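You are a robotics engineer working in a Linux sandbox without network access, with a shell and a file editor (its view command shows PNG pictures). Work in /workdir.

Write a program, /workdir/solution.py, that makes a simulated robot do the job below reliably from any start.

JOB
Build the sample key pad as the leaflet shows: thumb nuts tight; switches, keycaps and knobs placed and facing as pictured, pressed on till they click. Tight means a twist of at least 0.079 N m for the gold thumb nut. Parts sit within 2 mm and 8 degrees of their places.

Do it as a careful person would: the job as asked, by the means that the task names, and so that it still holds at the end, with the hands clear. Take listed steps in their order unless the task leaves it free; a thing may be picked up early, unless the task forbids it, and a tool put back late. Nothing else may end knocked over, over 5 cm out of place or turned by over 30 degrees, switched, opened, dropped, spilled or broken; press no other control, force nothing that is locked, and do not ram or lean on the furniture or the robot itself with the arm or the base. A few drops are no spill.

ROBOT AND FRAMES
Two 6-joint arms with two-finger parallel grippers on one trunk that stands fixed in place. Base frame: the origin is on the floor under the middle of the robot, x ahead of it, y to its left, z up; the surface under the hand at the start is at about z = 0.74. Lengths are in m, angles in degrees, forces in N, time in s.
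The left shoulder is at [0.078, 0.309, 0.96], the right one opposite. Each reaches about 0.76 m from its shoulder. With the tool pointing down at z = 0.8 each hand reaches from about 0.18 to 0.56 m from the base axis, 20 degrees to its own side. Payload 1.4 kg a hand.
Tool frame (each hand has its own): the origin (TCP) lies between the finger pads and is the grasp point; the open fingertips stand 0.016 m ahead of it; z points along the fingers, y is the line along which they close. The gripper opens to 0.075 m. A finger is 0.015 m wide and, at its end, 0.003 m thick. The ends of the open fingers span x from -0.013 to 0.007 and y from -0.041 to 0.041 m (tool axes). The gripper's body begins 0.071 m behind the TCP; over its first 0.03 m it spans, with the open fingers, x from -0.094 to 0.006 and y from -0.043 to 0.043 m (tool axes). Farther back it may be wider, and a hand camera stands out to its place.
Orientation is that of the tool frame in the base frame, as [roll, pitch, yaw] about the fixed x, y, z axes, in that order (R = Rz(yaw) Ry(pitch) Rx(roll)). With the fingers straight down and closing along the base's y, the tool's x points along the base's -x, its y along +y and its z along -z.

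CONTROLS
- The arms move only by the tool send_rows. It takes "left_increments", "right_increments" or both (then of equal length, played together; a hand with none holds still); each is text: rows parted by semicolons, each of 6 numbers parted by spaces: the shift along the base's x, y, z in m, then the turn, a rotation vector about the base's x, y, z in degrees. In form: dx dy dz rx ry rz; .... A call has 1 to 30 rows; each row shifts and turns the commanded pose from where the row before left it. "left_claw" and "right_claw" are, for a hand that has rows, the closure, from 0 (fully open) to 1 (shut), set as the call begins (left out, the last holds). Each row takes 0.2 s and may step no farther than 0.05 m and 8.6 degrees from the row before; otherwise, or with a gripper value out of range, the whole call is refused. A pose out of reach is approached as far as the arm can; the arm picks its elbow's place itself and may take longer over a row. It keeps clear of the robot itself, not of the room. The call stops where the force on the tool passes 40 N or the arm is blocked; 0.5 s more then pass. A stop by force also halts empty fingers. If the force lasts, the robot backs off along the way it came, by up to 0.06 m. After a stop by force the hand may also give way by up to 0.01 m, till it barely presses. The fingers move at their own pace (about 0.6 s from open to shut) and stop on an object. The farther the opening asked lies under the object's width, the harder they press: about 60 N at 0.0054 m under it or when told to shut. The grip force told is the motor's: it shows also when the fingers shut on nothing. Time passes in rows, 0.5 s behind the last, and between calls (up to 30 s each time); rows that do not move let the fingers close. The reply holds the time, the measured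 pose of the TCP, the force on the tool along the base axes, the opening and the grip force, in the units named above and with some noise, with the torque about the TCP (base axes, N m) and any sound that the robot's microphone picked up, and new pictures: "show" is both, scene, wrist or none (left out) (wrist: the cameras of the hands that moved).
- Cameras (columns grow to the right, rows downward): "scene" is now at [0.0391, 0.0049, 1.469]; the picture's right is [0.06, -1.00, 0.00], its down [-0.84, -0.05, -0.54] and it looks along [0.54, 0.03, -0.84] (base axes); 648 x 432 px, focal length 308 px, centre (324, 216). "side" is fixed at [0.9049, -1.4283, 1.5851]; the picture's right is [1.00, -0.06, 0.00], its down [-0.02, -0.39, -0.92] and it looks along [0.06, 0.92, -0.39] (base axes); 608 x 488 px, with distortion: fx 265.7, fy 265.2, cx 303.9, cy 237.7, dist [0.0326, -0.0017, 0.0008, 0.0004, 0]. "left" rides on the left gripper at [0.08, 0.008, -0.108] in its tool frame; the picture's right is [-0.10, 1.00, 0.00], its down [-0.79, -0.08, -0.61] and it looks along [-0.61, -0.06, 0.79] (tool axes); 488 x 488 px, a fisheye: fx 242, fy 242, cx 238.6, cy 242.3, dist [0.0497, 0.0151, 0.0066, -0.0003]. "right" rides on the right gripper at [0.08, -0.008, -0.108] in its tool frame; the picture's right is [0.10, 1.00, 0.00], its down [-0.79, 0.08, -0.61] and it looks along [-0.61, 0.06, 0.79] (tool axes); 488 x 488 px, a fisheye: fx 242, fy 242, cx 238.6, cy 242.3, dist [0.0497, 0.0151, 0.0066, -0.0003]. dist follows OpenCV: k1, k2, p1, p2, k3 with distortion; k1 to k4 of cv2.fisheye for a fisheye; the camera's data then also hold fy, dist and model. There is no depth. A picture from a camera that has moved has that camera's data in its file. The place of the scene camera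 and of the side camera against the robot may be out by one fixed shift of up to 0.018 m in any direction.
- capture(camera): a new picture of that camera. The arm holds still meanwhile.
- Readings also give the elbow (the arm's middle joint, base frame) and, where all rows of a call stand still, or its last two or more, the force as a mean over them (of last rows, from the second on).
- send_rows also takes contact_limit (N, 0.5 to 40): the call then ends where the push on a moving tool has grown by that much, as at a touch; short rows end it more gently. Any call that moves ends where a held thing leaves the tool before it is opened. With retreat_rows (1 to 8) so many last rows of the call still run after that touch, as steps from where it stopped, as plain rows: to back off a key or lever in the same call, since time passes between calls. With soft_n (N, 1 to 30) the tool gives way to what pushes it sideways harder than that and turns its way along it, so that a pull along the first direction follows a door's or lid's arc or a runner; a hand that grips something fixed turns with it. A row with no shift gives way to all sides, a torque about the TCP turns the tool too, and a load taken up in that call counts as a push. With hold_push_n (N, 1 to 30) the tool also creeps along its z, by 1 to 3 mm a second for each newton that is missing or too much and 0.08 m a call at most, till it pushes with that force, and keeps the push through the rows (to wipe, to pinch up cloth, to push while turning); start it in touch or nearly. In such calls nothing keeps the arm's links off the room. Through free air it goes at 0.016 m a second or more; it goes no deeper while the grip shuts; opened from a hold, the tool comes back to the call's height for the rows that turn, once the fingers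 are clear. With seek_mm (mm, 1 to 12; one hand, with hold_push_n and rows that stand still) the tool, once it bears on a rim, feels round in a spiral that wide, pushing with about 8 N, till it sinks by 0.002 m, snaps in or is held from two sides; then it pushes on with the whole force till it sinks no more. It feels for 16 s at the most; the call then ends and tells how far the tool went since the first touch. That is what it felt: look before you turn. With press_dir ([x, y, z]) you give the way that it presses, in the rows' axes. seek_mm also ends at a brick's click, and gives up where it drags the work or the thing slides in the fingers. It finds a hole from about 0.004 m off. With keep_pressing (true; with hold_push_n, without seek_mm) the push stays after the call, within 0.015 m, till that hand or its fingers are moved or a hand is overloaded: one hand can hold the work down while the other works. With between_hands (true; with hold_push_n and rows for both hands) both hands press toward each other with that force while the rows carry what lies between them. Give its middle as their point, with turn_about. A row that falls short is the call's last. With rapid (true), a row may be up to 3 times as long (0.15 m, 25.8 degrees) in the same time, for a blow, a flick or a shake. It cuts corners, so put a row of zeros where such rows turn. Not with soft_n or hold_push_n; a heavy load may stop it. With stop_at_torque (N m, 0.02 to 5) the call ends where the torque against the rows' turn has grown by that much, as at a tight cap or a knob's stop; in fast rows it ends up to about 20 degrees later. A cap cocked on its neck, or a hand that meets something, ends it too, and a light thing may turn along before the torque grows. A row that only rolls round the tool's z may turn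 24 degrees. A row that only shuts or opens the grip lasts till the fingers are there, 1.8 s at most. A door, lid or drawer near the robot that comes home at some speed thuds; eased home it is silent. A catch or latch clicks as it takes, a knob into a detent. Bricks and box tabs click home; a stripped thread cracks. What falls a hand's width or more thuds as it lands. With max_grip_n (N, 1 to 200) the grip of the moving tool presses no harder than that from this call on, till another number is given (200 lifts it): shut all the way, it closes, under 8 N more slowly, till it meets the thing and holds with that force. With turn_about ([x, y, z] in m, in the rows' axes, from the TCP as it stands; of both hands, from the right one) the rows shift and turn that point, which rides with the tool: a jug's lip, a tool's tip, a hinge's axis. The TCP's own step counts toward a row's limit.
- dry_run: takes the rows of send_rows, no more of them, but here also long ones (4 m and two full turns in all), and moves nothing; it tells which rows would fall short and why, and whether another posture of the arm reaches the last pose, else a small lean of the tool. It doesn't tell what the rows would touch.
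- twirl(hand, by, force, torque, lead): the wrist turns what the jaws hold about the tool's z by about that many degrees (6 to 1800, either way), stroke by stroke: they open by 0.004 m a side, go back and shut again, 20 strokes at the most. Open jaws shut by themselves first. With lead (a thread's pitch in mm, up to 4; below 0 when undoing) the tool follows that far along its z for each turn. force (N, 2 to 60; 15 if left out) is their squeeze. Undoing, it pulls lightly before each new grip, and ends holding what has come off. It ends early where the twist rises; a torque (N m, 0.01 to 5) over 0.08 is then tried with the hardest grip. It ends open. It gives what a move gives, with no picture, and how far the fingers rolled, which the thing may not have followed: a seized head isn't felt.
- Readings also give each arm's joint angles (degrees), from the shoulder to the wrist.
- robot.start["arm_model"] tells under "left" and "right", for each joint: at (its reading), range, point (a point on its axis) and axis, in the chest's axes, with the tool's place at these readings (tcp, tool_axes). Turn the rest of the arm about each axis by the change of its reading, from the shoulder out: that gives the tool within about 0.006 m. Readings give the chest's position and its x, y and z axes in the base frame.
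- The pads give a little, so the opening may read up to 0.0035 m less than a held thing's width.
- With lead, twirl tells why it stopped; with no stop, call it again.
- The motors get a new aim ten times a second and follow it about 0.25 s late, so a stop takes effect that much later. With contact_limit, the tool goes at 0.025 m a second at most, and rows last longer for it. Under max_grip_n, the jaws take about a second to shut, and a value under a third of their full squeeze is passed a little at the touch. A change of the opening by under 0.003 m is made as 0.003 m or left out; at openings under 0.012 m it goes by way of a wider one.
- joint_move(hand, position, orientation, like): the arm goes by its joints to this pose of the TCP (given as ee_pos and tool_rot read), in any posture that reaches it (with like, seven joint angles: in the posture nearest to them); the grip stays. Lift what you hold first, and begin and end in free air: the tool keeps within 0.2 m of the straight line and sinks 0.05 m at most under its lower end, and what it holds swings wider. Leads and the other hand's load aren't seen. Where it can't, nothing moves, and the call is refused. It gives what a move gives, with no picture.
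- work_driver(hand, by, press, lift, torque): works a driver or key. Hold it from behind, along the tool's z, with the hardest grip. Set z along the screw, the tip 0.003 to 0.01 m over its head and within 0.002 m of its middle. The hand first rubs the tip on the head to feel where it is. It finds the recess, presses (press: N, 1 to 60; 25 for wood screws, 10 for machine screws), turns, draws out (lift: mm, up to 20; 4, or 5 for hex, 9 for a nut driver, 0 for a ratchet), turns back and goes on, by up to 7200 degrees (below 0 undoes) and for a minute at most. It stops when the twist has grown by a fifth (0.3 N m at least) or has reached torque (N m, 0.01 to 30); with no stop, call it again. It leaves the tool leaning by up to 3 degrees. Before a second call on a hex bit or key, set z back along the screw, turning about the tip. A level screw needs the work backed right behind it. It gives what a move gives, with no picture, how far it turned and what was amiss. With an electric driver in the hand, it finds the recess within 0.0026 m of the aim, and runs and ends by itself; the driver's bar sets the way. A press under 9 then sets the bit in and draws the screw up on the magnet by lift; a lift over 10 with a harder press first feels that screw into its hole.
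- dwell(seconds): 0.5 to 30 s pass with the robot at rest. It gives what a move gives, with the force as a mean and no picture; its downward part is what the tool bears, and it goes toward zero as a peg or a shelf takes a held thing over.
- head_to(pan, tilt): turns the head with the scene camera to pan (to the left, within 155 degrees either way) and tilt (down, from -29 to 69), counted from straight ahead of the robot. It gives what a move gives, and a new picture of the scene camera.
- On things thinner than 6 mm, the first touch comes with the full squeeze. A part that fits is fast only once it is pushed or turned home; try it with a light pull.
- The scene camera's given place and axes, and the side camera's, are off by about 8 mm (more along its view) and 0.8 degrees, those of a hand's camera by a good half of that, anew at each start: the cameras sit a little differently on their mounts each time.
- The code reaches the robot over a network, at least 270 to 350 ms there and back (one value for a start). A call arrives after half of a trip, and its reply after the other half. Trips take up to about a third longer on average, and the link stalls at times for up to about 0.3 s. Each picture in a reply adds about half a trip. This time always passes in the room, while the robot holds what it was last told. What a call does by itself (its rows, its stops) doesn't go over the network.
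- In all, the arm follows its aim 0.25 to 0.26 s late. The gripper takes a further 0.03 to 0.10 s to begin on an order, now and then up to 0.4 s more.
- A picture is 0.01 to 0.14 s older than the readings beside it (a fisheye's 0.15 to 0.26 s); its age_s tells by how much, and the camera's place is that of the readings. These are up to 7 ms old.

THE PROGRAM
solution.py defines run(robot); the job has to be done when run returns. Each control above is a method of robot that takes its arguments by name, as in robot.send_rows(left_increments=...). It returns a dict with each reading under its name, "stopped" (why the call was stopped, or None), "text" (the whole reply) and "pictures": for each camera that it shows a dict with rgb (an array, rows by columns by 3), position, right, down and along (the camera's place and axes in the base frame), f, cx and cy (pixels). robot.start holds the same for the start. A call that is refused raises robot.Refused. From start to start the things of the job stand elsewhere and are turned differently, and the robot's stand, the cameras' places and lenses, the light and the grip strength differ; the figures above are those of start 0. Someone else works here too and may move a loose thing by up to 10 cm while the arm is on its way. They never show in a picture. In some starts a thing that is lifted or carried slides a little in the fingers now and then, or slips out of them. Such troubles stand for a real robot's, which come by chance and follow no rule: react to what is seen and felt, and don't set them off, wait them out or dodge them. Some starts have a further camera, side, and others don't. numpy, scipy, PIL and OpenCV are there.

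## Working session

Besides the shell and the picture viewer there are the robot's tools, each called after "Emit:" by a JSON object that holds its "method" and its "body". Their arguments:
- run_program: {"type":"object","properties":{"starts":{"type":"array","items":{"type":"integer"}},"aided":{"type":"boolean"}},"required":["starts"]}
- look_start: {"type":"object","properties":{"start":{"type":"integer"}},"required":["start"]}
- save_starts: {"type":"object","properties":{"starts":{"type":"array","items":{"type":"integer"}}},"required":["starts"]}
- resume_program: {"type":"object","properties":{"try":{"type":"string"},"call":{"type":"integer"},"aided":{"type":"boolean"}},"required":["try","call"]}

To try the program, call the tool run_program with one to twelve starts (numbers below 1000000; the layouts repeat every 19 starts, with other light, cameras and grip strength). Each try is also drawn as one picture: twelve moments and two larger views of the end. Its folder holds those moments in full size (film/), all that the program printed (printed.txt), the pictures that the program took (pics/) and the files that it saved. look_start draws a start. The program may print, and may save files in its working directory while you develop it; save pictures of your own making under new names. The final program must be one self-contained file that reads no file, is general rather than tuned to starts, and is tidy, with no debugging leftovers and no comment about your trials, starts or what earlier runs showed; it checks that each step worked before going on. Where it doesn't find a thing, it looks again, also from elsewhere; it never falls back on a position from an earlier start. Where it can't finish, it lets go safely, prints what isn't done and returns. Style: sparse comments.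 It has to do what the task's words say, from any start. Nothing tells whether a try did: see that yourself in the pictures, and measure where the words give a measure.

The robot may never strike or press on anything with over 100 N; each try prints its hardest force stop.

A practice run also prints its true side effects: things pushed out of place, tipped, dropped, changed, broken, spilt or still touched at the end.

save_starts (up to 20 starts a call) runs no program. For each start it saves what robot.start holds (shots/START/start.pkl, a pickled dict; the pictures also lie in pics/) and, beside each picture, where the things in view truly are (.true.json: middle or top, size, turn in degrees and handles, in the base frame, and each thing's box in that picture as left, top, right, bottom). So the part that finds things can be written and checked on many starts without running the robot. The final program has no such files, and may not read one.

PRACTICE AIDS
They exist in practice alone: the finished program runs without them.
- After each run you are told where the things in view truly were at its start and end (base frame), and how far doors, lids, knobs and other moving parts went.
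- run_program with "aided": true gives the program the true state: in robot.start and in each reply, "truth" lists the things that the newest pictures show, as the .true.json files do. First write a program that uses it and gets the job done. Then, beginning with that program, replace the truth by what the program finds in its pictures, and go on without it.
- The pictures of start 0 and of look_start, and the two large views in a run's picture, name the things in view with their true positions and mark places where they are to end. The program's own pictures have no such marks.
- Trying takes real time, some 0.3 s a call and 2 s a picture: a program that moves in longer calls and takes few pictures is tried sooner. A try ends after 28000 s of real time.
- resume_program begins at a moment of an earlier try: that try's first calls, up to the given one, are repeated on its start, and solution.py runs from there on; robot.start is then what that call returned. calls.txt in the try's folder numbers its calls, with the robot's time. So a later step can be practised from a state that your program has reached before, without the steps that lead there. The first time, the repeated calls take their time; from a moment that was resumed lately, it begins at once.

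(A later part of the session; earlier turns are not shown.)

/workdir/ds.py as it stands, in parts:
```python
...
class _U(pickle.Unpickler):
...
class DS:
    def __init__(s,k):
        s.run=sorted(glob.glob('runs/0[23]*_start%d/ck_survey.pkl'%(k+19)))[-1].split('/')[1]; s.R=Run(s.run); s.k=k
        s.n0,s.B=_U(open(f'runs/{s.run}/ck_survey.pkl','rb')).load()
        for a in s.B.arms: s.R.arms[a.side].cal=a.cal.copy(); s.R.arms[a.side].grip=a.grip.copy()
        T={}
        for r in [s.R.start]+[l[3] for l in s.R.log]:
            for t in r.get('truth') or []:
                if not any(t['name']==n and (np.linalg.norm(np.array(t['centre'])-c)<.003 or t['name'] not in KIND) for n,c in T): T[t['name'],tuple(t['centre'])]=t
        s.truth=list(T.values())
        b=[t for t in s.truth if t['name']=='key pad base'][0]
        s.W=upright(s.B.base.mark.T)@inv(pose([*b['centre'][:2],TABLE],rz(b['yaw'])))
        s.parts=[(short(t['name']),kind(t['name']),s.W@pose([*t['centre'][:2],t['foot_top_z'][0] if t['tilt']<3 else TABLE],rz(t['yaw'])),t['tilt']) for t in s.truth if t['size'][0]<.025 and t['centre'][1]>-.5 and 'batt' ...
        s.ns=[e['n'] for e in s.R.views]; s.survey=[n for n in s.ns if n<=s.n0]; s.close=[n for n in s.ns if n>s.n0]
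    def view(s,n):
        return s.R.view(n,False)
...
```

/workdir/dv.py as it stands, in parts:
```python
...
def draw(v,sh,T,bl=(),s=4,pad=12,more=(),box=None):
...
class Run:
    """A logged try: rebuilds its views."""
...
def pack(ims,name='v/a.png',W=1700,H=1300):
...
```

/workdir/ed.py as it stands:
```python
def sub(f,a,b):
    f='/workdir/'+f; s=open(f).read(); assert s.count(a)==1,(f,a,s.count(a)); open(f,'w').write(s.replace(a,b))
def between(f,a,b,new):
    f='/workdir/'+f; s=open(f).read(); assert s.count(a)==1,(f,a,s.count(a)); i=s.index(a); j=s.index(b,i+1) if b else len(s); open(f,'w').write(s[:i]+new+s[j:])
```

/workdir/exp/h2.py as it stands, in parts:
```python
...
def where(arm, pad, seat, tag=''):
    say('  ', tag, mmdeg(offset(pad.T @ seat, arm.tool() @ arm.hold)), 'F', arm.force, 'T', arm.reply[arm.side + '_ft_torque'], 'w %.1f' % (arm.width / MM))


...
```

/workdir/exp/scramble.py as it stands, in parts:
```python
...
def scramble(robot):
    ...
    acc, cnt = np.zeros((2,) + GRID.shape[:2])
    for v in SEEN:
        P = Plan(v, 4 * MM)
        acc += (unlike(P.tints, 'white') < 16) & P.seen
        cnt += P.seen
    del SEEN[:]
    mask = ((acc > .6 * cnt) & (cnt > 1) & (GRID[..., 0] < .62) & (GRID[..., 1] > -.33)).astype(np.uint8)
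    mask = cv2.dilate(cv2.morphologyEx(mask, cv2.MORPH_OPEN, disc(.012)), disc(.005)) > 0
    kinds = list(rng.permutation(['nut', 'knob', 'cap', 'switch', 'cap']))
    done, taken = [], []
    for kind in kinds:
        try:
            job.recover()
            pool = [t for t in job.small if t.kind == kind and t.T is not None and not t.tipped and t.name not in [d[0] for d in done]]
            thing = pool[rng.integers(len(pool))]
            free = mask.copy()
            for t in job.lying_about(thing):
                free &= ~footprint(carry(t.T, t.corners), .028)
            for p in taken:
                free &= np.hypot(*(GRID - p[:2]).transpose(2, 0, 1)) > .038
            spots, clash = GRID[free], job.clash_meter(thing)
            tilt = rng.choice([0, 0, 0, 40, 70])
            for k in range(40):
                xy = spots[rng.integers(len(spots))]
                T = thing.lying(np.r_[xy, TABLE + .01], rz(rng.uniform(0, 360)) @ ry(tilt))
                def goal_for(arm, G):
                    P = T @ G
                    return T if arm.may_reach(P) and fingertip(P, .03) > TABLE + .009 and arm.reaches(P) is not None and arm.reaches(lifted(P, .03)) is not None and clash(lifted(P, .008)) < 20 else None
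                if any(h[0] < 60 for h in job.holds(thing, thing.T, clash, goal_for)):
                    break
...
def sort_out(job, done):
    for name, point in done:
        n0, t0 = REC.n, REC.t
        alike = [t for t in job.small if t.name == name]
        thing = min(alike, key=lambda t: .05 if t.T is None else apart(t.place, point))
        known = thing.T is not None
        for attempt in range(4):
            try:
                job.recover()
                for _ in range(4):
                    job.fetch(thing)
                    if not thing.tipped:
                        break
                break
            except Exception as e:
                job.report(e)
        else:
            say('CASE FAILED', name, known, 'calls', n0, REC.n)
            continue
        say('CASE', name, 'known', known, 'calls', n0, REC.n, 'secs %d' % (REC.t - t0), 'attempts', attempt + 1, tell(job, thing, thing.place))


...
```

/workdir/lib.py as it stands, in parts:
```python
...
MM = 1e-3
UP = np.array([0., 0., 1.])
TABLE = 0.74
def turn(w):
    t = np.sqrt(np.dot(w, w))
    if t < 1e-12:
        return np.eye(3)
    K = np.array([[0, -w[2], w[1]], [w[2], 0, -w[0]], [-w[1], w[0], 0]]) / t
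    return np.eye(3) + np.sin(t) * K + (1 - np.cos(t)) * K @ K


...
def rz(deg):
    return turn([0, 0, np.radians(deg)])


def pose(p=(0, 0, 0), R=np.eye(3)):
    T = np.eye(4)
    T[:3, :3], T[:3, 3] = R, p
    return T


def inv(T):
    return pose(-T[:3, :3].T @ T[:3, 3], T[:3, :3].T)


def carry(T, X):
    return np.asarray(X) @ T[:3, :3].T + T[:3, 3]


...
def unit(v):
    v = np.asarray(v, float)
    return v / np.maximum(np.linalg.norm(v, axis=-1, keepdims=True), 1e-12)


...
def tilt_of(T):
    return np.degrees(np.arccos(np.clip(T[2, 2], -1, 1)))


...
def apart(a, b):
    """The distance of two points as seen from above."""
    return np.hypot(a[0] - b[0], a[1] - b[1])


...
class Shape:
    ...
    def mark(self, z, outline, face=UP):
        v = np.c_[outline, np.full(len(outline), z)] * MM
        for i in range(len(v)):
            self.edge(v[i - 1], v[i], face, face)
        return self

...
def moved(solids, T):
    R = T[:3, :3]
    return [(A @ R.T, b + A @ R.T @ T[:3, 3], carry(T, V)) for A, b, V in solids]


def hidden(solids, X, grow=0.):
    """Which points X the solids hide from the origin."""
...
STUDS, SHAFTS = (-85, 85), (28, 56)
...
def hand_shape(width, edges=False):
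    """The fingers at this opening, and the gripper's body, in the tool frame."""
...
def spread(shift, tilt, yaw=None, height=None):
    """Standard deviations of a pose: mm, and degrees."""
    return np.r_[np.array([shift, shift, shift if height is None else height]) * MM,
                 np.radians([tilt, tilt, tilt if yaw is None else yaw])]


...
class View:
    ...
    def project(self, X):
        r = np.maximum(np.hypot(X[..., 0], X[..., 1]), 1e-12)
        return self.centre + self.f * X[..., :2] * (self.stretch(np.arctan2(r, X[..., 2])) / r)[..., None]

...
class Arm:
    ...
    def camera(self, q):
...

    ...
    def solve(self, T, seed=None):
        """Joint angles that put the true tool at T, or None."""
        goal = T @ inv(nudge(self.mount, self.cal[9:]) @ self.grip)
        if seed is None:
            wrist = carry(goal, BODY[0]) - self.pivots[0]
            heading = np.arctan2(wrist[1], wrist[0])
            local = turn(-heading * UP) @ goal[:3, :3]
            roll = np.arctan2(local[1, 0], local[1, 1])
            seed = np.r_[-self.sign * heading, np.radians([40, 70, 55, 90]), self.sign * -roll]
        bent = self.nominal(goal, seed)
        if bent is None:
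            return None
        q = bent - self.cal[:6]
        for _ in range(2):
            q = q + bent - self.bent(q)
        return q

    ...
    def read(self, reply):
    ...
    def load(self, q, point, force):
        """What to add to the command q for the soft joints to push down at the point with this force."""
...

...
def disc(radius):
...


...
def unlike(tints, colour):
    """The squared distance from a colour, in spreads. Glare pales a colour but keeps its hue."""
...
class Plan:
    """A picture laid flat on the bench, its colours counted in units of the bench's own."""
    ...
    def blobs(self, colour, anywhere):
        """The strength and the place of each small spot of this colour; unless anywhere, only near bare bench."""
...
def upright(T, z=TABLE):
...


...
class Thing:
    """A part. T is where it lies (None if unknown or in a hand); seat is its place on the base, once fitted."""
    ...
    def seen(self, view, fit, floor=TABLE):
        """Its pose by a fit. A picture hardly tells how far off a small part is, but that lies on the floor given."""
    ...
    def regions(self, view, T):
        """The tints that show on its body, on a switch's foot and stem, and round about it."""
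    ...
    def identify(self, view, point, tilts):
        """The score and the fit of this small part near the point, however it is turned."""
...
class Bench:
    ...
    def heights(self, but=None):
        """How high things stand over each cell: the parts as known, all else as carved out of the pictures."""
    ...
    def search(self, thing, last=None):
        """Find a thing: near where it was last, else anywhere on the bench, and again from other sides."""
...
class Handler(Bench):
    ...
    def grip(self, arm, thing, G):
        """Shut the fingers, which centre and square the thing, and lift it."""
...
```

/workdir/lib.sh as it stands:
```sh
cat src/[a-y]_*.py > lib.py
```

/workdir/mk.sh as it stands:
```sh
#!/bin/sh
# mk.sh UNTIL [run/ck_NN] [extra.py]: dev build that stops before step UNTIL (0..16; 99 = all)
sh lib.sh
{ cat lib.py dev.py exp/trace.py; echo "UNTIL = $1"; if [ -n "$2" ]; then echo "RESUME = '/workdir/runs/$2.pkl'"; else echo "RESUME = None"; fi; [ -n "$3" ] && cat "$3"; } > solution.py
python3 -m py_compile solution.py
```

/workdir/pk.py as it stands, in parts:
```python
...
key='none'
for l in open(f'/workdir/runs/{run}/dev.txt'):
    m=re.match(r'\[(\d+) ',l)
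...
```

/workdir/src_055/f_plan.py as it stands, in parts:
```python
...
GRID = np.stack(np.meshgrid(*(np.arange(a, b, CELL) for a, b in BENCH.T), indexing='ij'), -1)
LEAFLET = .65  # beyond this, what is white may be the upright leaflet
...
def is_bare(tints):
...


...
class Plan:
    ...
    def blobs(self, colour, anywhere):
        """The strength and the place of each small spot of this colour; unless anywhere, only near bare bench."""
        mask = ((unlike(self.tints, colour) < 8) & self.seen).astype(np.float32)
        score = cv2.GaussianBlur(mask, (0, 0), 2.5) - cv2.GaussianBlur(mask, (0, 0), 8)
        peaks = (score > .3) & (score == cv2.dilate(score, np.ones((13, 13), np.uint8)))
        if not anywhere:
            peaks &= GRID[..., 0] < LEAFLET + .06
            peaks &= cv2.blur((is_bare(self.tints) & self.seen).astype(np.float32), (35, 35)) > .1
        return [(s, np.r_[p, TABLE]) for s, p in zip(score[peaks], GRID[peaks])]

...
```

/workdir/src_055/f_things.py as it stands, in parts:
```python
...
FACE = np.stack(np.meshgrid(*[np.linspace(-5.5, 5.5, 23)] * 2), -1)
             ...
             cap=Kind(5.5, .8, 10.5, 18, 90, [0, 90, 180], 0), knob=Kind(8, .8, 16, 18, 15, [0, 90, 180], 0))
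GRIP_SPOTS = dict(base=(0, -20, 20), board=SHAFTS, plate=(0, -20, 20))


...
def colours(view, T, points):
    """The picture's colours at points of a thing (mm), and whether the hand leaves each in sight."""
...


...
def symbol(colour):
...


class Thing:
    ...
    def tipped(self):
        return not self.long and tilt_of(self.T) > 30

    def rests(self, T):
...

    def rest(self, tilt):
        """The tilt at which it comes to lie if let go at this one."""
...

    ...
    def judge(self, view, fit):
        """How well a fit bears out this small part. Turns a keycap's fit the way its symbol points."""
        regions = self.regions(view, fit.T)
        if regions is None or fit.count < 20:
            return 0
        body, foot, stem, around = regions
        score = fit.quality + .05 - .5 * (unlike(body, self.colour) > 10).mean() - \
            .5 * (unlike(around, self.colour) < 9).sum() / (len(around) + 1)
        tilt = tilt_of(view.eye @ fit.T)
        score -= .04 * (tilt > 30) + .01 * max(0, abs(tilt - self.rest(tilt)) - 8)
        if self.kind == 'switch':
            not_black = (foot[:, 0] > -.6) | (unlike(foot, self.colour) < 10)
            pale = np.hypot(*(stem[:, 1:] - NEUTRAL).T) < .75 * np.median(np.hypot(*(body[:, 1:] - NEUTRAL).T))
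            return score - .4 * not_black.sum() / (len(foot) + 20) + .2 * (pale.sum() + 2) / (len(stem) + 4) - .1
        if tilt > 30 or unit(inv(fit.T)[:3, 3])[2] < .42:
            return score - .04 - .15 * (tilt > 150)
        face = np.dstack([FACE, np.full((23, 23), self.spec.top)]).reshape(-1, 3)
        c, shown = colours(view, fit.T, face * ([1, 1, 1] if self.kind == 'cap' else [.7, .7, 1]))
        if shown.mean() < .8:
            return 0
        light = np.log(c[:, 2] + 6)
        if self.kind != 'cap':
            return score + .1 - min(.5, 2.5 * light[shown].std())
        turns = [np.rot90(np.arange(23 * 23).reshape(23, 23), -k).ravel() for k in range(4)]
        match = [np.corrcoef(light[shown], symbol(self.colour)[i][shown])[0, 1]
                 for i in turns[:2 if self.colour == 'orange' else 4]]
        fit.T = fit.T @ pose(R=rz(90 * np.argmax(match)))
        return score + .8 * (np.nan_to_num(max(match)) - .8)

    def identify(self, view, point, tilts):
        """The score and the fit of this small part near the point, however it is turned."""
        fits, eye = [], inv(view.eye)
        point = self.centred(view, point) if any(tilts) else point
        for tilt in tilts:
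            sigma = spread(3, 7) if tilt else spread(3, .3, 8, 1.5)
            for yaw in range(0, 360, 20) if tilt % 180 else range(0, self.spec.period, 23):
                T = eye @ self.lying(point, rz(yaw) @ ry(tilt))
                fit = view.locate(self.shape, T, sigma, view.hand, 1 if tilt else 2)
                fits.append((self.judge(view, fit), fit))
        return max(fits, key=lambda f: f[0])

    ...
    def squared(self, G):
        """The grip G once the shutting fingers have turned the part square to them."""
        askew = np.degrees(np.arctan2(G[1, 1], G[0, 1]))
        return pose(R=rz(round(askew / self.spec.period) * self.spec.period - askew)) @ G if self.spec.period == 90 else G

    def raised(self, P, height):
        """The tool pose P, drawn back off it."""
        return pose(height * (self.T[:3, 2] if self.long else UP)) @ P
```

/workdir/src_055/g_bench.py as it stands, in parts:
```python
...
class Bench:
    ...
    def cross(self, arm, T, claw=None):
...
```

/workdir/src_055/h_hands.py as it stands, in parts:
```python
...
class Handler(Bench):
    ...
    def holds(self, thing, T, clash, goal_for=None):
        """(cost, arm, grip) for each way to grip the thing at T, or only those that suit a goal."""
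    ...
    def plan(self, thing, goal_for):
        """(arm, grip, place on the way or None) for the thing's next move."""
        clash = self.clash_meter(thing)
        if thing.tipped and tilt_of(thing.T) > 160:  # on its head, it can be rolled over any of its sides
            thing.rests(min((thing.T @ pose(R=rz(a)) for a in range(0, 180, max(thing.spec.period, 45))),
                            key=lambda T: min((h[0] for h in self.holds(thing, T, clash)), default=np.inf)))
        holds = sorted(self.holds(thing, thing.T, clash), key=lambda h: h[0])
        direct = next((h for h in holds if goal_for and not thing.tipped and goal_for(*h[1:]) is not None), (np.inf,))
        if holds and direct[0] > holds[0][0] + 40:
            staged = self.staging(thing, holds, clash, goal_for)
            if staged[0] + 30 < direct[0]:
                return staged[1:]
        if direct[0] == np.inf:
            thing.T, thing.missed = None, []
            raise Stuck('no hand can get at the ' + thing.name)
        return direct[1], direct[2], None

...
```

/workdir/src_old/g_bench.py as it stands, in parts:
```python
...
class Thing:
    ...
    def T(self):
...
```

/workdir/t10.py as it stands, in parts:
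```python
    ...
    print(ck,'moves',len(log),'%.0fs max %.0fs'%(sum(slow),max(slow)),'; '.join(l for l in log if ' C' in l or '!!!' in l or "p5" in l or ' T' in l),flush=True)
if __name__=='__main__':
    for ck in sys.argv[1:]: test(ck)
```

View /workdir/v/a.png

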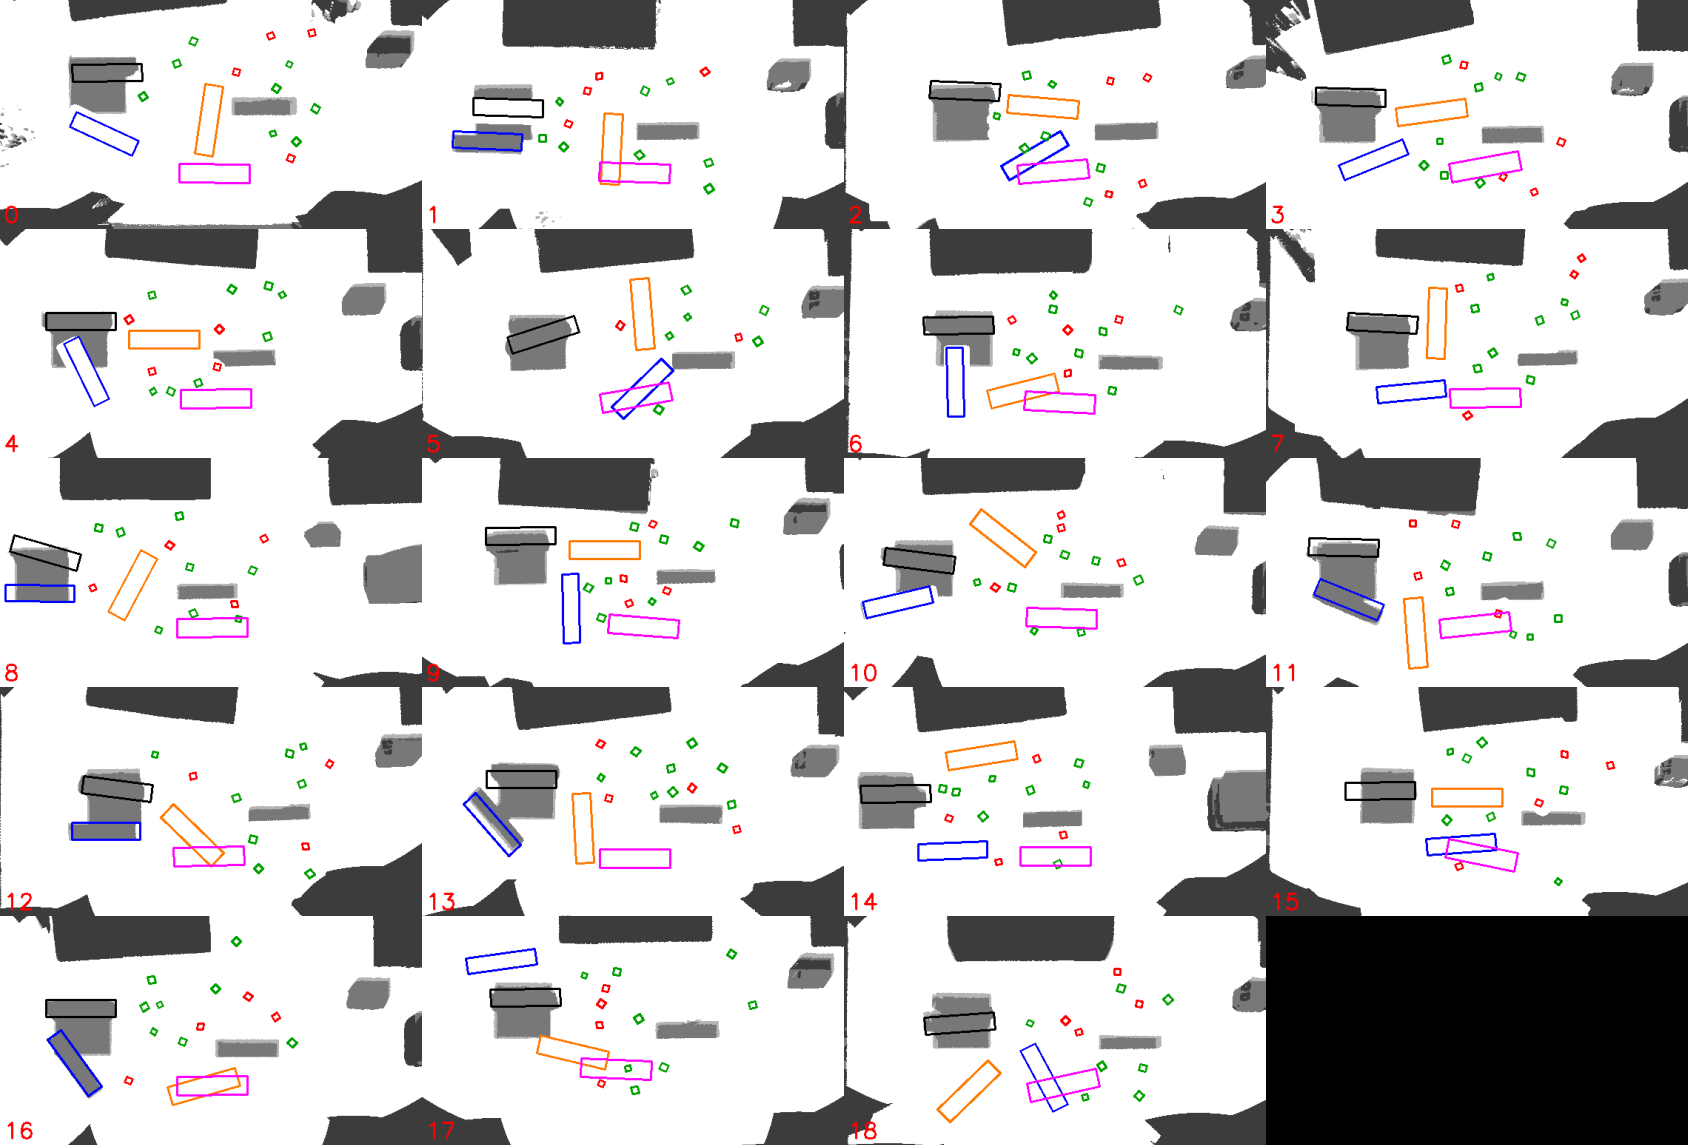

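```bash
cd /workdir; export OMP_NUM_THREADS=1 OPENBLAS_NUM_THREADS=1; cat > odd.py <<'E'
"""Dataset of oddly lying parts from scramble runs: cases(run) -> [(name, centre, tilt, [view numbers])]"""
from dv import *
import re,ast,sys,time
from ds import _U
def cases(run,per=6):
    R=Run(run); txt=open(f'runs/{run}/dev.txt').read()
    n0=int(re.search(r'\[(\d+) \d+s\] checkpoint fresh',txt).group(1)); n1=int(re.search(r'\[(\d+) \d+s\] checkpoint surveyed',txt).group(1))
    _,(J,done)=_U(open(f'runs/{run}/ck_surveyed.pkl','rb')).load()
    for a in J.arms: R.arms[a.side].cal=a.cal.copy(); R.arms[a.side].grip=a.grip.copy()
    tb=[t for l in R.log for t in l[3].get('truth') or [] if t['name']=='key pad base'][0]
    W=upright(J.base.mark.T)@inv(pose([*tb['centre'][:2],TABLE],rz(tb['yaw'])))
    out=[]
    for m in re.finditer(r"DROPPED (\w+ \w+) .*-> (\(.*\))",txt):
        c,_,tilt,_,foot=ast.literal_eval(m.group(2)); name=m.group(1)
        g=re.search(r'\[(\d+) \d+s\] plan '+name,txt[txt.index('checkpoint surveyed'):]); last=int(g.group(1)) if g else 9999
        p=carry(W,c); ns=[]
        for e in R.views:
            if n0<e['n']<=last and e['n']+1 not in R.by and e['width']>.07:
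                A=R.arms[e['side']]; X=carry(inv(A.camera(e['q'])),p)
                if np.linalg.norm(X)<.3 and unit(X)[2]>.75 and not hidden(moved(hand_shape(.075).solids,A.grip),X[None],.012)[0] and not any(np.abs(e['q']-R.by[k]['q']).max()<.02 for k in ns): ns.append(e['n'])
        out.append((name,p,tilt,foot,ns[:per]))
    return R,J,out
def tile(v,thing,T,p,text,size=120):
    X=carry(inv(v.eye),p); uv=v.project(X); r=.022/np.linalg.norm(X)*242
    im=draw(v,thing.shape,T,v.hand,s=size/2/r,box=np.r_[uv-r,uv+r]); im=cv2.resize(im,(size,size))
    cv2.putText(im,text,(1,11),0,.38,(0,0,255),1); return im
if __name__=='__main__':
    ims=[]
    for run in sys.argv[1:]:
        R,J,C=cases(run)
        for name,p,tilt,foot,ns in C:
            thing=Thing(*name.split()[::-1]); row=[]; t0=time.time()
            for n in ns:
                v=R.view(n,False)
                bl=[b for b in Plan(v,7*MM).blobs(thing.colour,False) if apart(b[1],p)<.015]
                point=bl[0][1] if bl else p*[1,1,0]+TABLE*UP
                s0,_=thing.identify(v,point,[0])
                s,f=thing.identify(v,point,globals().get('TILTS',thing.spec.rests)); T=thing.seen(v,f)
                row.append('%s%.2f/%.2f t%3d e%2d'%('b' if bl else '-',s0,s,tilt_of(T),apart(carry(T,thing.middle),p)/MM)); ims.append(tile(v,thing,f.T,p,'%d %.2f t%d'%(tilt,s,tilt_of(T))))
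            ims+=[np.zeros((120,120,3),np.uint8)]*(7-len(ns))
            print('%-13s t%3d z%d'%(name,tilt,round((foot-TABLE)/MM)),' | '.join(row),'%.1fs'%((time.time()-t0)/max(1,len(ns))),flush=True)
    pack(ims,'v/a.png',1680,1320)
E
sh lib.sh; python3 odd.py 056_start209 056_start212
```

```text
orange cap    t119 z2 b-0.54/0.83 t103 e 2 | b-0.16/0.45 t 94 e 1 | b-0.52/0.69 t117 e 2 | b-0.20/0.59 t 99 e 2 0.9s
silver knob   t 23 z3 -0.25/0.21 t  0 e 3 | -0.12/0.12 t  0 e 4 | -0.08/0.08 t  0 e 2 | --0.14/0.05 t 89 e 6 | --0.26/0.04 t 96 e 1 | -0.20/0.16 t  0 e 3 0.6s
gold nut      t 90 z1 -0.30/0.75 t 90 e 0 | -0.46/0.79 t 87 e 2 | -0.51/0.87 t 87 e 3 | -0.26/0.74 t 90 e 0 | -0.06/0.76 t 89 e 3 | -0.27/0.76 t 94 e 1 0.6s
white cap     t 17 z0 b0.14/0.41 t 85 e 1 | b0.21/0.22 t 98 e 5 | b0.46/0.44 t  0 e 2 | b0.34/0.33 t  0 e 5 | b0.30/0.40 t 87 e 2 | b0.38/0.38 t  0 e 2 0.9s
brown switch  t 24 z3 b0.58/0.59 t  0 e 5 | b0.49/0.49 t  0 e 4 | b0.54/0.54 t  0 e 5 | b0.55/0.53 t  0 e 4 2.1s
grey cap      t158 z-1 b-0.60/0.32 t 85 e 4 | b-0.24/0.32 t 75 e 5 | b-0.22/0.32 t 84 e 4 | b-0.44/0.35 t 92 e 2 | b-0.39/0.21 t163 e 2 | b-0.36/0.37 t 89 e 1 0.9s
silver knob   t  0 z4 -0.37/0.37 t  0 e 3 | -0.45/0.40 t  0 e 1 | -0.30/0.31 t  0 e 1 | -0.37/0.37 t  0 e 5 | -0.38/0.38 t  0 e 5 | -0.41/0.41 t  0 e 4 0.6s
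white cap     t 96 z-1 b-0.40/0.63 t 94 e 1 | b-0.31/0.80 t 94 e 0 | b-0.55/0.91 t 94 e 2 | b-0.16/0.62 t 98 e 0 | b-0.45/0.74 t101 e 2 | b-0.51/0.87 t 90 e 3 1.0s
gold nut      t 90 z3 -0.38/0.62 t 93 e 2 | -0.34/0.76 t 88 e 2 | -0.30/0.68 t 93 e 3 | -0.24/0.80 t 88 e 1 | -0.37/0.68 t 87 e 1 | -0.34/0.72 t 87 e 1 0.6s
```

View /workdir/v/a.png

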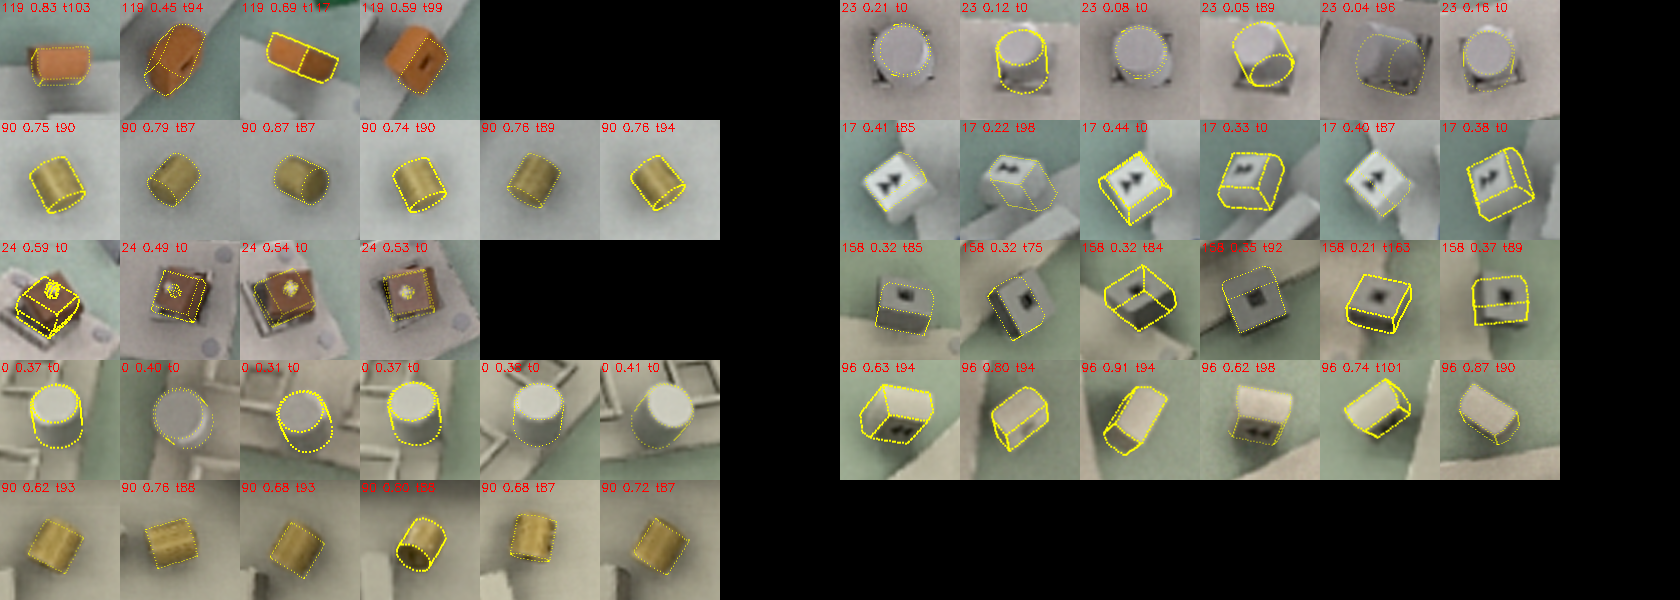

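```bash
cd /workdir; export OMP_NUM_THREADS=1 OPENBLAS_NUM_THREADS=1; grep -n "rests\b\|rests\[\|> 30\|\.rest(" src/*.py | grep -v "\.rests(" | cut -c1-190; python3 - <<'E'
from ed import *
f='src/f_things.py'
sub(f,"GRIP_SPOTS = dict(base=(0, -20, 20), board=SHAFTS, plate=(0, -20, 20))\n","GRIP_SPOTS = dict(base=(0, -20, 20), board=SHAFTS, plate=(0, -20, 20, -40, 40))\nLEANING, TILTS = 10, (22, 45, 70, 92, 115, 140, 160, 180)\n")
sub(f,"return not self.long and tilt_of(self.T) > 30","return not self.long and tilt_of(self.T) > LEANING")
sub(f,"score -= .04 * (tilt > 30) + .01 * max(0, abs(tilt - self.rest(tilt)) - 8)","score -= .04 * (tilt > LEANING) + np.clip(.01 * (abs(tilt - self.rest(tilt)) - 8), 0, .06)")
sub(f,"sigma = spread(3, 7) if tilt else","sigma = spread(3, 8) if tilt else")
E
sed -i "s/globals().get('TILTS',thing.spec.rests)/(0,)+TILTS/" odd.py; sh lib.sh; python3 odd.py 056_start209 056_start212
```

```text
src/f_things.py:14:Kind = namedtuple('Kind', 'middle tips top width period rests weight')
src/f_things.py:76:        return not self.long and tilt_of(self.T) > 30
src/f_things.py:78:    def rests(self, T):
src/f_things.py:87:        return min(self.spec.rests, key=lambda rest: abs(rest - tilt))
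src/f_things.py:137:        score -= .04 * (tilt > 30) + .01 * max(0, abs(tilt - self.rest(tilt)) - 8)
src/f_things.py:142:        if tilt > 30 or unit(inv(fit.T)[:3, 3])[2] < .42:
src/f_things.py:171:        tipped = not self.long and tilt_of(T) > 30
src/g_bench.py:126:            score, fit = thing.identify(view, point, thing.spec.rests if tipped else [0])
src/g_bench.py:226:                score, fit = thing.identify(view, point, thing.spec.rests[1:] if thing.tipped else [0])
src/g_bench.py:281:                for tilts in ([0], thing.spec.rests[1:])[:misses]:
src/h_hands.py:71:        tilt = tilt_of(now) if not thing.long and tilt_of(now) > 30 else 0
src/h_hands.py:72:        stages = list(product([r for r in thing.spec.rests if r < max(tilt - 40, 1)], (0, 12, 22) if tilt else [0]))
src/h_hands.py:74:        for rest, lean in stages + ([(thing.rest(tilt), 0)] if tilt > 60 else []):
src/h_hands.py:207:                                rz(yaw_of(there @ pose(R=rz(90))) - 90) @ ry(thing.rest(tilt_of(T)))))
src/i_job.py:176:        A part that rests on a rim of known height (mm) tells by how much the pictures misjudge heights.
orange cap    t119 z2 b-0.54/0.85 t104 e 2 | b-0.16/0.66 t119 e 1 | b-0.52/0.85 t118 e 2 | b-0.20/0.75 t118 e 2 3.6s
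silver knob   t 23 z3 -0.25/0.33 t  7 e 3 | -0.12/0.22 t  7 e 3 | -0.08/0.32 t 24 e 1 | --0.14/0.19 t 28 e 7 | --0.26/0.14 t134 e 4 | -0.20/0.21 t  6 e 3 3.2s
gold nut      t 90 z1 -0.30/0.77 t 90 e 0 | -0.46/0.81 t 87 e 2 | -0.51/0.89 t 93 e 1 | -0.26/0.77 t 89 e 0 | -0.06/0.76 t 90 e 3 | -0.27/0.76 t 82 e 1 2.8s
white cap     t 17 z0 b0.14/0.56 t 20 e 2 | b0.21/0.55 t 14 e 2 | b0.46/0.54 t  7 e 2 | b0.34/0.50 t 14 e 3 | b0.30/0.60 t 14 e 1 | b0.38/0.56 t 15 e 1 3.7s
brown switch  t 24 z3 b0.58/0.71 t 23 e 3 | b0.49/0.61 t 27 e 3 | b0.54/0.63 t 18 e 4 | b0.55/0.69 t 22 e 3 4.5s
grey cap      t158 z-1 b-0.60/0.39 t157 e 2 | b-0.24/0.42 t155 e 1 | b-0.22/0.35 t119 e 0 | b-0.44/0.46 t 47 e 4 | b-0.39/0.30 t156 e 2 | b-0.36/0.42 t157 e 1 3.8s
silver knob   t  0 z4 -0.37/0.46 t  6 e 3 | -0.45/0.46 t  7 e 0 | -0.30/0.34 t  8 e 0 | -0.37/0.46 t  3 e 4 | -0.38/0.43 t  2 e 4 | -0.41/0.46 t  2 e 3 3.2s
white cap     t 96 z-1 b-0.40/0.62 t 94 e 1 | b-0.31/0.82 t 95 e 0 | b-0.55/0.94 t 96 e 2 | b-0.16/0.70 t137 e 7 | b-0.45/0.84 t116 e 4 | b-0.51/0.93 t 97 e 4 3.8s
gold nut      t 90 z3 -0.38/0.64 t 93 e 2 | -0.34/0.78 t 90 e 3 | -0.30/0.70 t 90 e 2 | -0.24/0.80 t 93 e 1 | -0.37/0.68 t 92 e 1 | -0.34/0.73 t 94 e 2 2.7s
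```

```bash
cd /workdir; diff -r src_055 src; ls -la solution.py final_055.py
```

```text
diff -r src_055/f_things.py src/f_things.py
19c19,20
< GRIP_SPOTS = dict(base=(0, -20, 20), board=SHAFTS, plate=(0, -20, 20))
---
> GRIP_SPOTS = dict(base=(0, -20, 20), board=SHAFTS, plate=(0, -20, 20, -40, 40))
> LEANING, TILTS = 10, (22, 45, 70, 92, 115, 140, 160, 180)
76c77
<         return not self.long and tilt_of(self.T) > 30
---
>         return not self.long and tilt_of(self.T) > LEANING
137c138
<         score -= .04 * (tilt > 30) + .01 * max(0, abs(tilt - self.rest(tilt)) - 8)
---
>         score -= .04 * (tilt > LEANING) + np.clip(.01 * (abs(tilt - self.rest(tilt)) - 8), 0, .06)
162c163
<             sigma = spread(3, 7) if tilt else spread(3, .3, 8, 1.5)
---
>             sigma = spread(3, 8) if tilt else spread(3, .3, 8, 1.5)
-rw-r--r-- 1 agent agent  98706 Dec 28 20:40 final_055.py
-rw-r--r-- 1 agent agent 111980 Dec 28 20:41 solution.py
```

```bash
cd /workdir; export OMP_NUM_THREADS=1 OPENBLAS_NUM_THREADS=1; python3 - <<'E'
from ed import *
f='src/f_things.py'
between(f,"        if tilt > 30 or unit(inv(fit.T)[:3, 3])[2] < .42:","    def identify",'''        toward = unit(inv(fit.T)[:3, 3])[2]
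        if abs(toward) < .42:
            return score - .04
        face = np.dstack([FACE, np.full((23, 23), self.spec.top * (toward > 0))]).reshape(-1, 3)
        c, shown = colours(view, fit.T, face * ([1, 1, 1] if self.kind == 'cap' else [.7, .7, 1]))
        if shown.mean() < .8:
            return 0
        light = np.log(c[:, 2] + 6)
        if toward < 0:  # the socket in its underside shows dark
            light = np.log(c.sum(1))
            return score + np.clip(np.median(light) - light[np.hypot(*face[:, :2].T) < 2.1].mean() - .2, -.2, .05)
        if self.kind != 'cap':
            return score + .1 - min(.5, 2.5 * light[shown].std())
        turns = [np.rot90(np.arange(23 * 23).reshape(23, 23), -k).ravel() for k in range(4)]
        match = [np.corrcoef(light[shown], symbol(self.colour)[i][shown])[0, 1]
                 for i in turns[:2 if self.colour == 'orange' else 4]]
        fit.T = fit.T @ pose(R=rz(90 * np.argmax(match) * (tilt <= LEANING)))
        return score + .8 * (np.nan_to_num(max(match)) - .8)

''')
sub(f,"""                fits.append((self.judge(view, fit), fit))
""","""                if (tilt_of(view.eye @ fit.T) > LEANING) == bool(tilt) or not fits:
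                    fits.append((self.judge(view, fit), fit))
""")
sub(f,"tipped = not self.long and tilt_of(T) > 30","tipped = not self.long and tilt_of(T) > LEANING")
between(f,"        askew = np.degrees(np.arctan2(G[1, 1], G[0, 1]))","    def raised",'''        across = G[:3, 1]
        askew = np.cross(across, np.sign(across) * (np.arange(3) == np.abs(across).argmax())) * (self.spec.period == 90)
        R = turn(unit(askew) * np.arcsin(np.linalg.norm(askew)))
        return pose(self.middle - R @ self.middle, R) @ G

''')
f='src/g_bench.py'
sub(f,"thing.identify(view, point, thing.spec.rests if tipped else [0])","thing.identify(view, point, (0, *TILTS) if tipped else [0])")
sub(f,"thing.spec.rests[1:] if thing.tipped else [0]","TILTS if thing.tipped else [0]")
sub(f,"([0], thing.spec.rests[1:])[:misses]","([0], TILTS)[:misses]")
f='src/h_hands.py'
sub(f,"tilt_of(now) > 30 else 0","tilt_of(now) > LEANING else 0")
between(f,"        if thing.tipped and tilt_of(thing.T) > 160:","        holds = sorted(",'''        turns = [thing.T @ pose(R=rz(a)) for a in range(0, 360, thing.spec.period)]
        if thing.tipped and tilt_of(thing.T) > 165:  # on its head, it can be rolled over any of its sides
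            thing.rests(min(turns[::1 + len(turns) // 12],
                            key=lambda T: min((h[0] for h in self.holds(thing, T, clash)), default=np.inf)))
        elif thing.tipped:
            thing.rests(min(turns, key=lambda T: T[2, 0]))
''')
f='src/f_plan.py'
between(f,"        if not anywhere:\n            peaks &= GRID","        return [(s, np.r_[p, TABLE])",'''        bare = cv2.blur((is_bare(self.tints) & self.seen).astype(np.float32), (35, 35))
        peaks &= bare >= np.where(GRID[..., 0] > LEAFLET + .05, .4, 0 if anywhere else .1)
''')
E
sh lib.sh; python3 odd.py 056_start209 056_start212
```

```text
orange cap    t119 z2 b-0.54/0.85 t104 e 2 | b-0.16/0.66 t119 e 1 | b-0.52/0.85 t118 e 2 | b-0.20/0.84 t118 e 2 4.2s
silver knob   t 23 z3 -0.25/0.29 t 24 e 2 | -0.12/0.16 t 26 e 6 | -0.08/0.32 t 24 e 1 | --0.14/0.19 t 28 e 7 | --0.26/0.14 t134 e 4 | -0.20/0.19 t 27 e 5 3.8s
gold nut      t 90 z1 -0.30/0.77 t 90 e 0 | -0.46/0.81 t 87 e 2 | -0.51/0.78 t 90 e 2 | -0.26/0.77 t 89 e 0 | -0.06/0.76 t 90 e 3 | -0.27/0.76 t 82 e 1 3.1s
white cap     t 17 z0 b0.14/0.56 t171 e 2 | b0.21/0.55 t 14 e 2 | b0.46/0.52 t 17 e 2 | b0.34/0.50 t 14 e 3 | b0.30/0.60 t 14 e 1 | b0.38/0.56 t 15 e 1 4.3s
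brown switch  t 24 z3 b0.58/0.71 t 23 e 3 | b0.49/0.61 t 27 e 3 | b0.54/0.63 t 18 e 4 | b0.55/0.69 t 22 e 3 5.1s
grey cap      t158 z-1 b-0.60/0.63 t157 e 2 | b-0.24/0.66 t155 e 1 | b-0.22/0.55 t157 e 1 | b-0.44/0.53 t159 e 1 | b-0.39/0.54 t156 e 2 | b-0.36/0.66 t157 e 1 4.2s
silver knob   t  0 z4 -0.37/0.39 t 10 e 2 | -0.45/0.44 t 17 e 1 | -0.30/0.31 t  0 e 1 | -0.37/0.37 t  0 e 5 | -0.38/0.38 t  0 e 5 | -0.41/0.41 t  0 e 4 3.6s
white cap     t 96 z-1 b-0.40/0.75 t 94 e 1 | b-0.31/0.82 t 95 e 0 | b-0.55/0.94 t 96 e 2 | b-0.16/0.70 t137 e 7 | b-0.45/0.84 t116 e 4 | b-0.51/0.93 t 97 e 4 4.1s
gold nut      t 90 z3 -0.38/0.64 t 93 e 2 | -0.34/0.78 t 90 e 3 | -0.30/0.70 t 90 e 2 | -0.24/0.80 t 88 e 1 | -0.37/0.68 t 92 e 1 | -0.34/0.73 t 94 e 2 3.2s
```

```bash
cd /workdir; export OMP_NUM_THREADS=1 OPENBLAS_NUM_THREADS=1; python3 - <<'E'
from odd import *
for run in ('056_start209','056_start212'):
    R,J,C=cases(run,3)
    for name,p,tilt,foot,ns in C:
        if name.split()[0] not in ('silver','white','grey'): continue
        thing=Thing(*name.split()[::-1])
        for n in ns:
            v=R.view(n,False); s,f=thing.identify(v,p*[1,1,0]+TABLE*UP,(0,22,160) if tilt!=96 else (92,))
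            body,_,_,around=thing.regions(v,f.T)
            pale=around[~is_bare(around)]
            print(name,tilt,'q %.2f s %.2f'%(f.quality,s),'body',np.median(body,0),'u %.1f'%np.median(unlike(body,thing.colour)),'pale around',len(pale)*100//len(around),np.median(pale,0),'u %.1f'%np.median(unlike(pale,thing.colour)))
E
```

```text
silver knob 23 q 0.76 s 0.29 body [0.14 0.11 0.1 ] u 1.2 pale around 100 [-0.07  0.13  0.05] u 2.7
silver knob 23 q 0.51 s 0.12 body [-0.06  0.12  0.09] u 1.6 pale around 100 [0.02 0.13 0.05] u 2.7
silver knob 23 q 0.77 s 0.30 body [0.16 0.11 0.1 ] u 1.1 pale around 100 [-0.07  0.13  0.05] u 2.6
white cap 17 q 0.78 s 0.60 body [0.22 0.14 0.04] u 1.0 pale around 50 [-0.07  0.14  0.02] u 0.7
white cap 17 q 0.69 s 0.55 body [0.06 0.13 0.04] u 0.5 pale around 41 [-0.14  0.13  0.03] u 0.5
white cap 17 q 0.75 s 0.58 body [0.2  0.13 0.03] u 0.9 pale around 46 [-0.09  0.13  0.03] u 0.4
grey cap 158 q 0.80 s 0.64 body [-0.33  0.1   0.11] u 1.1 pale around 32 [-0.17  0.13  0.04] u 4.2
grey cap 158 q 0.87 s 0.66 body [-0.06  0.1   0.13] u 1.4 pale around 45 [-0.11  0.13  0.04] u 4.0
grey cap 158 q 0.70 s 0.52 body [-0.32  0.09  0.1 ] u 0.9 pale around 35 [-0.12  0.13  0.04] u 3.7
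silver knob 0 q 0.69 s 0.37 body [0.2 0.1 0.1] u 1.4 pale around 89 [-0.07  0.12  0.04] u 2.9
silver knob 0 q 0.77 s 0.44 body [0.02 0.09 0.11] u 0.3 pale around 70 [-0.17  0.11  0.03] u 3.7
silver knob 0 q 0.64 s 0.31 body [0.04 0.1  0.1 ] u 1.0 pale around 92 [-0.13  0.12  0.04] u 3.0
white cap 96 q 0.78 s 0.75 body [-0.06  0.08  0.03] u 3.0 pale around 7 [-0.66 -0.03 -0.02] u 30.3
white cap 96 q 0.87 s 0.82 body [0.2  0.11 0.04] u 0.7 pale around 9 [-0.65  0.03 -0.05] u 20.8
white cap 96 q 0.96 s 0.92 body [0.25 0.12 0.05] u 0.9 pale around 13 [-0.66  0.   -0.01] u 20.9
```

```bash
cd /workdir; export OMP_NUM_THREADS=1 OPENBLAS_NUM_THREADS=1; python3 - <<'E'
from ed import *
f='exp/scramble.py'
sub(f,"kinds = list(rng.permutation(['nut', 'knob', 'cap', 'switch', 'cap']))","kinds = ['switch'] * 3 + list(rng.permutation(['nut', 'knob', 'cap']))[:2]")
sub(f,"            free = mask.copy()\n","""            free = mask & (GRID[..., 1] < .13)
            if kind != 'switch':
                free = (cv2.dilate(job.heights(thing), disc(.02)) == 0) & (np.abs(GRID - [.44, 0]) < [.14, .3]).all(-1)
""")
sub(f,"tilt = rng.choice([0, 0, 0, 40, 70])","tilt = rng.choice([0, 0, 20, 60] if kind == 'switch' else [65, 78])")
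sub(f,"range(4):\n            try:","range(2):\n            try:")
sub(f,"> .038","> .034")
E
sh lib.sh; python3 t10.py 054_start160/ck_01 054_start167/ck_01 054_start152/ck_01 2>&1 | cut -c1-600; sh mk.sh 99 "" exp/scramble.py; cp -r src src_057
```

```text
Traceback (most recent call last):
  File "/workdir/t10.py", line 28, in <module>
    for ck in sys.argv[1:]: test(ck)
                            ~~~~^^^^
  File "/workdir/t10.py", line 23, in test
    try: J.step(*s)
         ~~~~~~^^^^
  File "/workdir/lib.py", line 1728, in step
    arm, seat = self.fetch(thing, self.goal_finder(thing, seat))
                ~~~~~~~~~~^^^^^^^^^^^^^^^^^^^^^^^^^^^^^^^^^^^^^^
  File "/workdir/lib.py", line 1540, in fetch
    arm, G, landing = self.plan(thing, goal_for)
                      ~~~~~~~~~^^^^^^^^^^^^^^^^^
  File "/workdir/lib.py", line 1517, in plan
    clash = self.clash_meter(thing)
  File "/workdir/lib.py", line 1458, in clash_meter
    tops, points = self.heights(thing), hand_points(thing.opening)
                   ~~~~~~~~~~~~^^^^^^^
  File "/workdir/lib.py", line 1168, in heights
    self.tops[footprint(carry(thing.T, thing.corners), .008 if thing.long else .011)] = 0
    ~~~~~~~~~^^^^^^^^^^^^^^^^^^^^^^^^^^^^^^^^^^^^^^^^^^^^^^^^^^^^^^^^^^^^^^^^^^^^^^^^
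IndexError: boolean index did not match indexed array along axis 1; size of axis is 570 but size of corresponding boolean axis is 630
```

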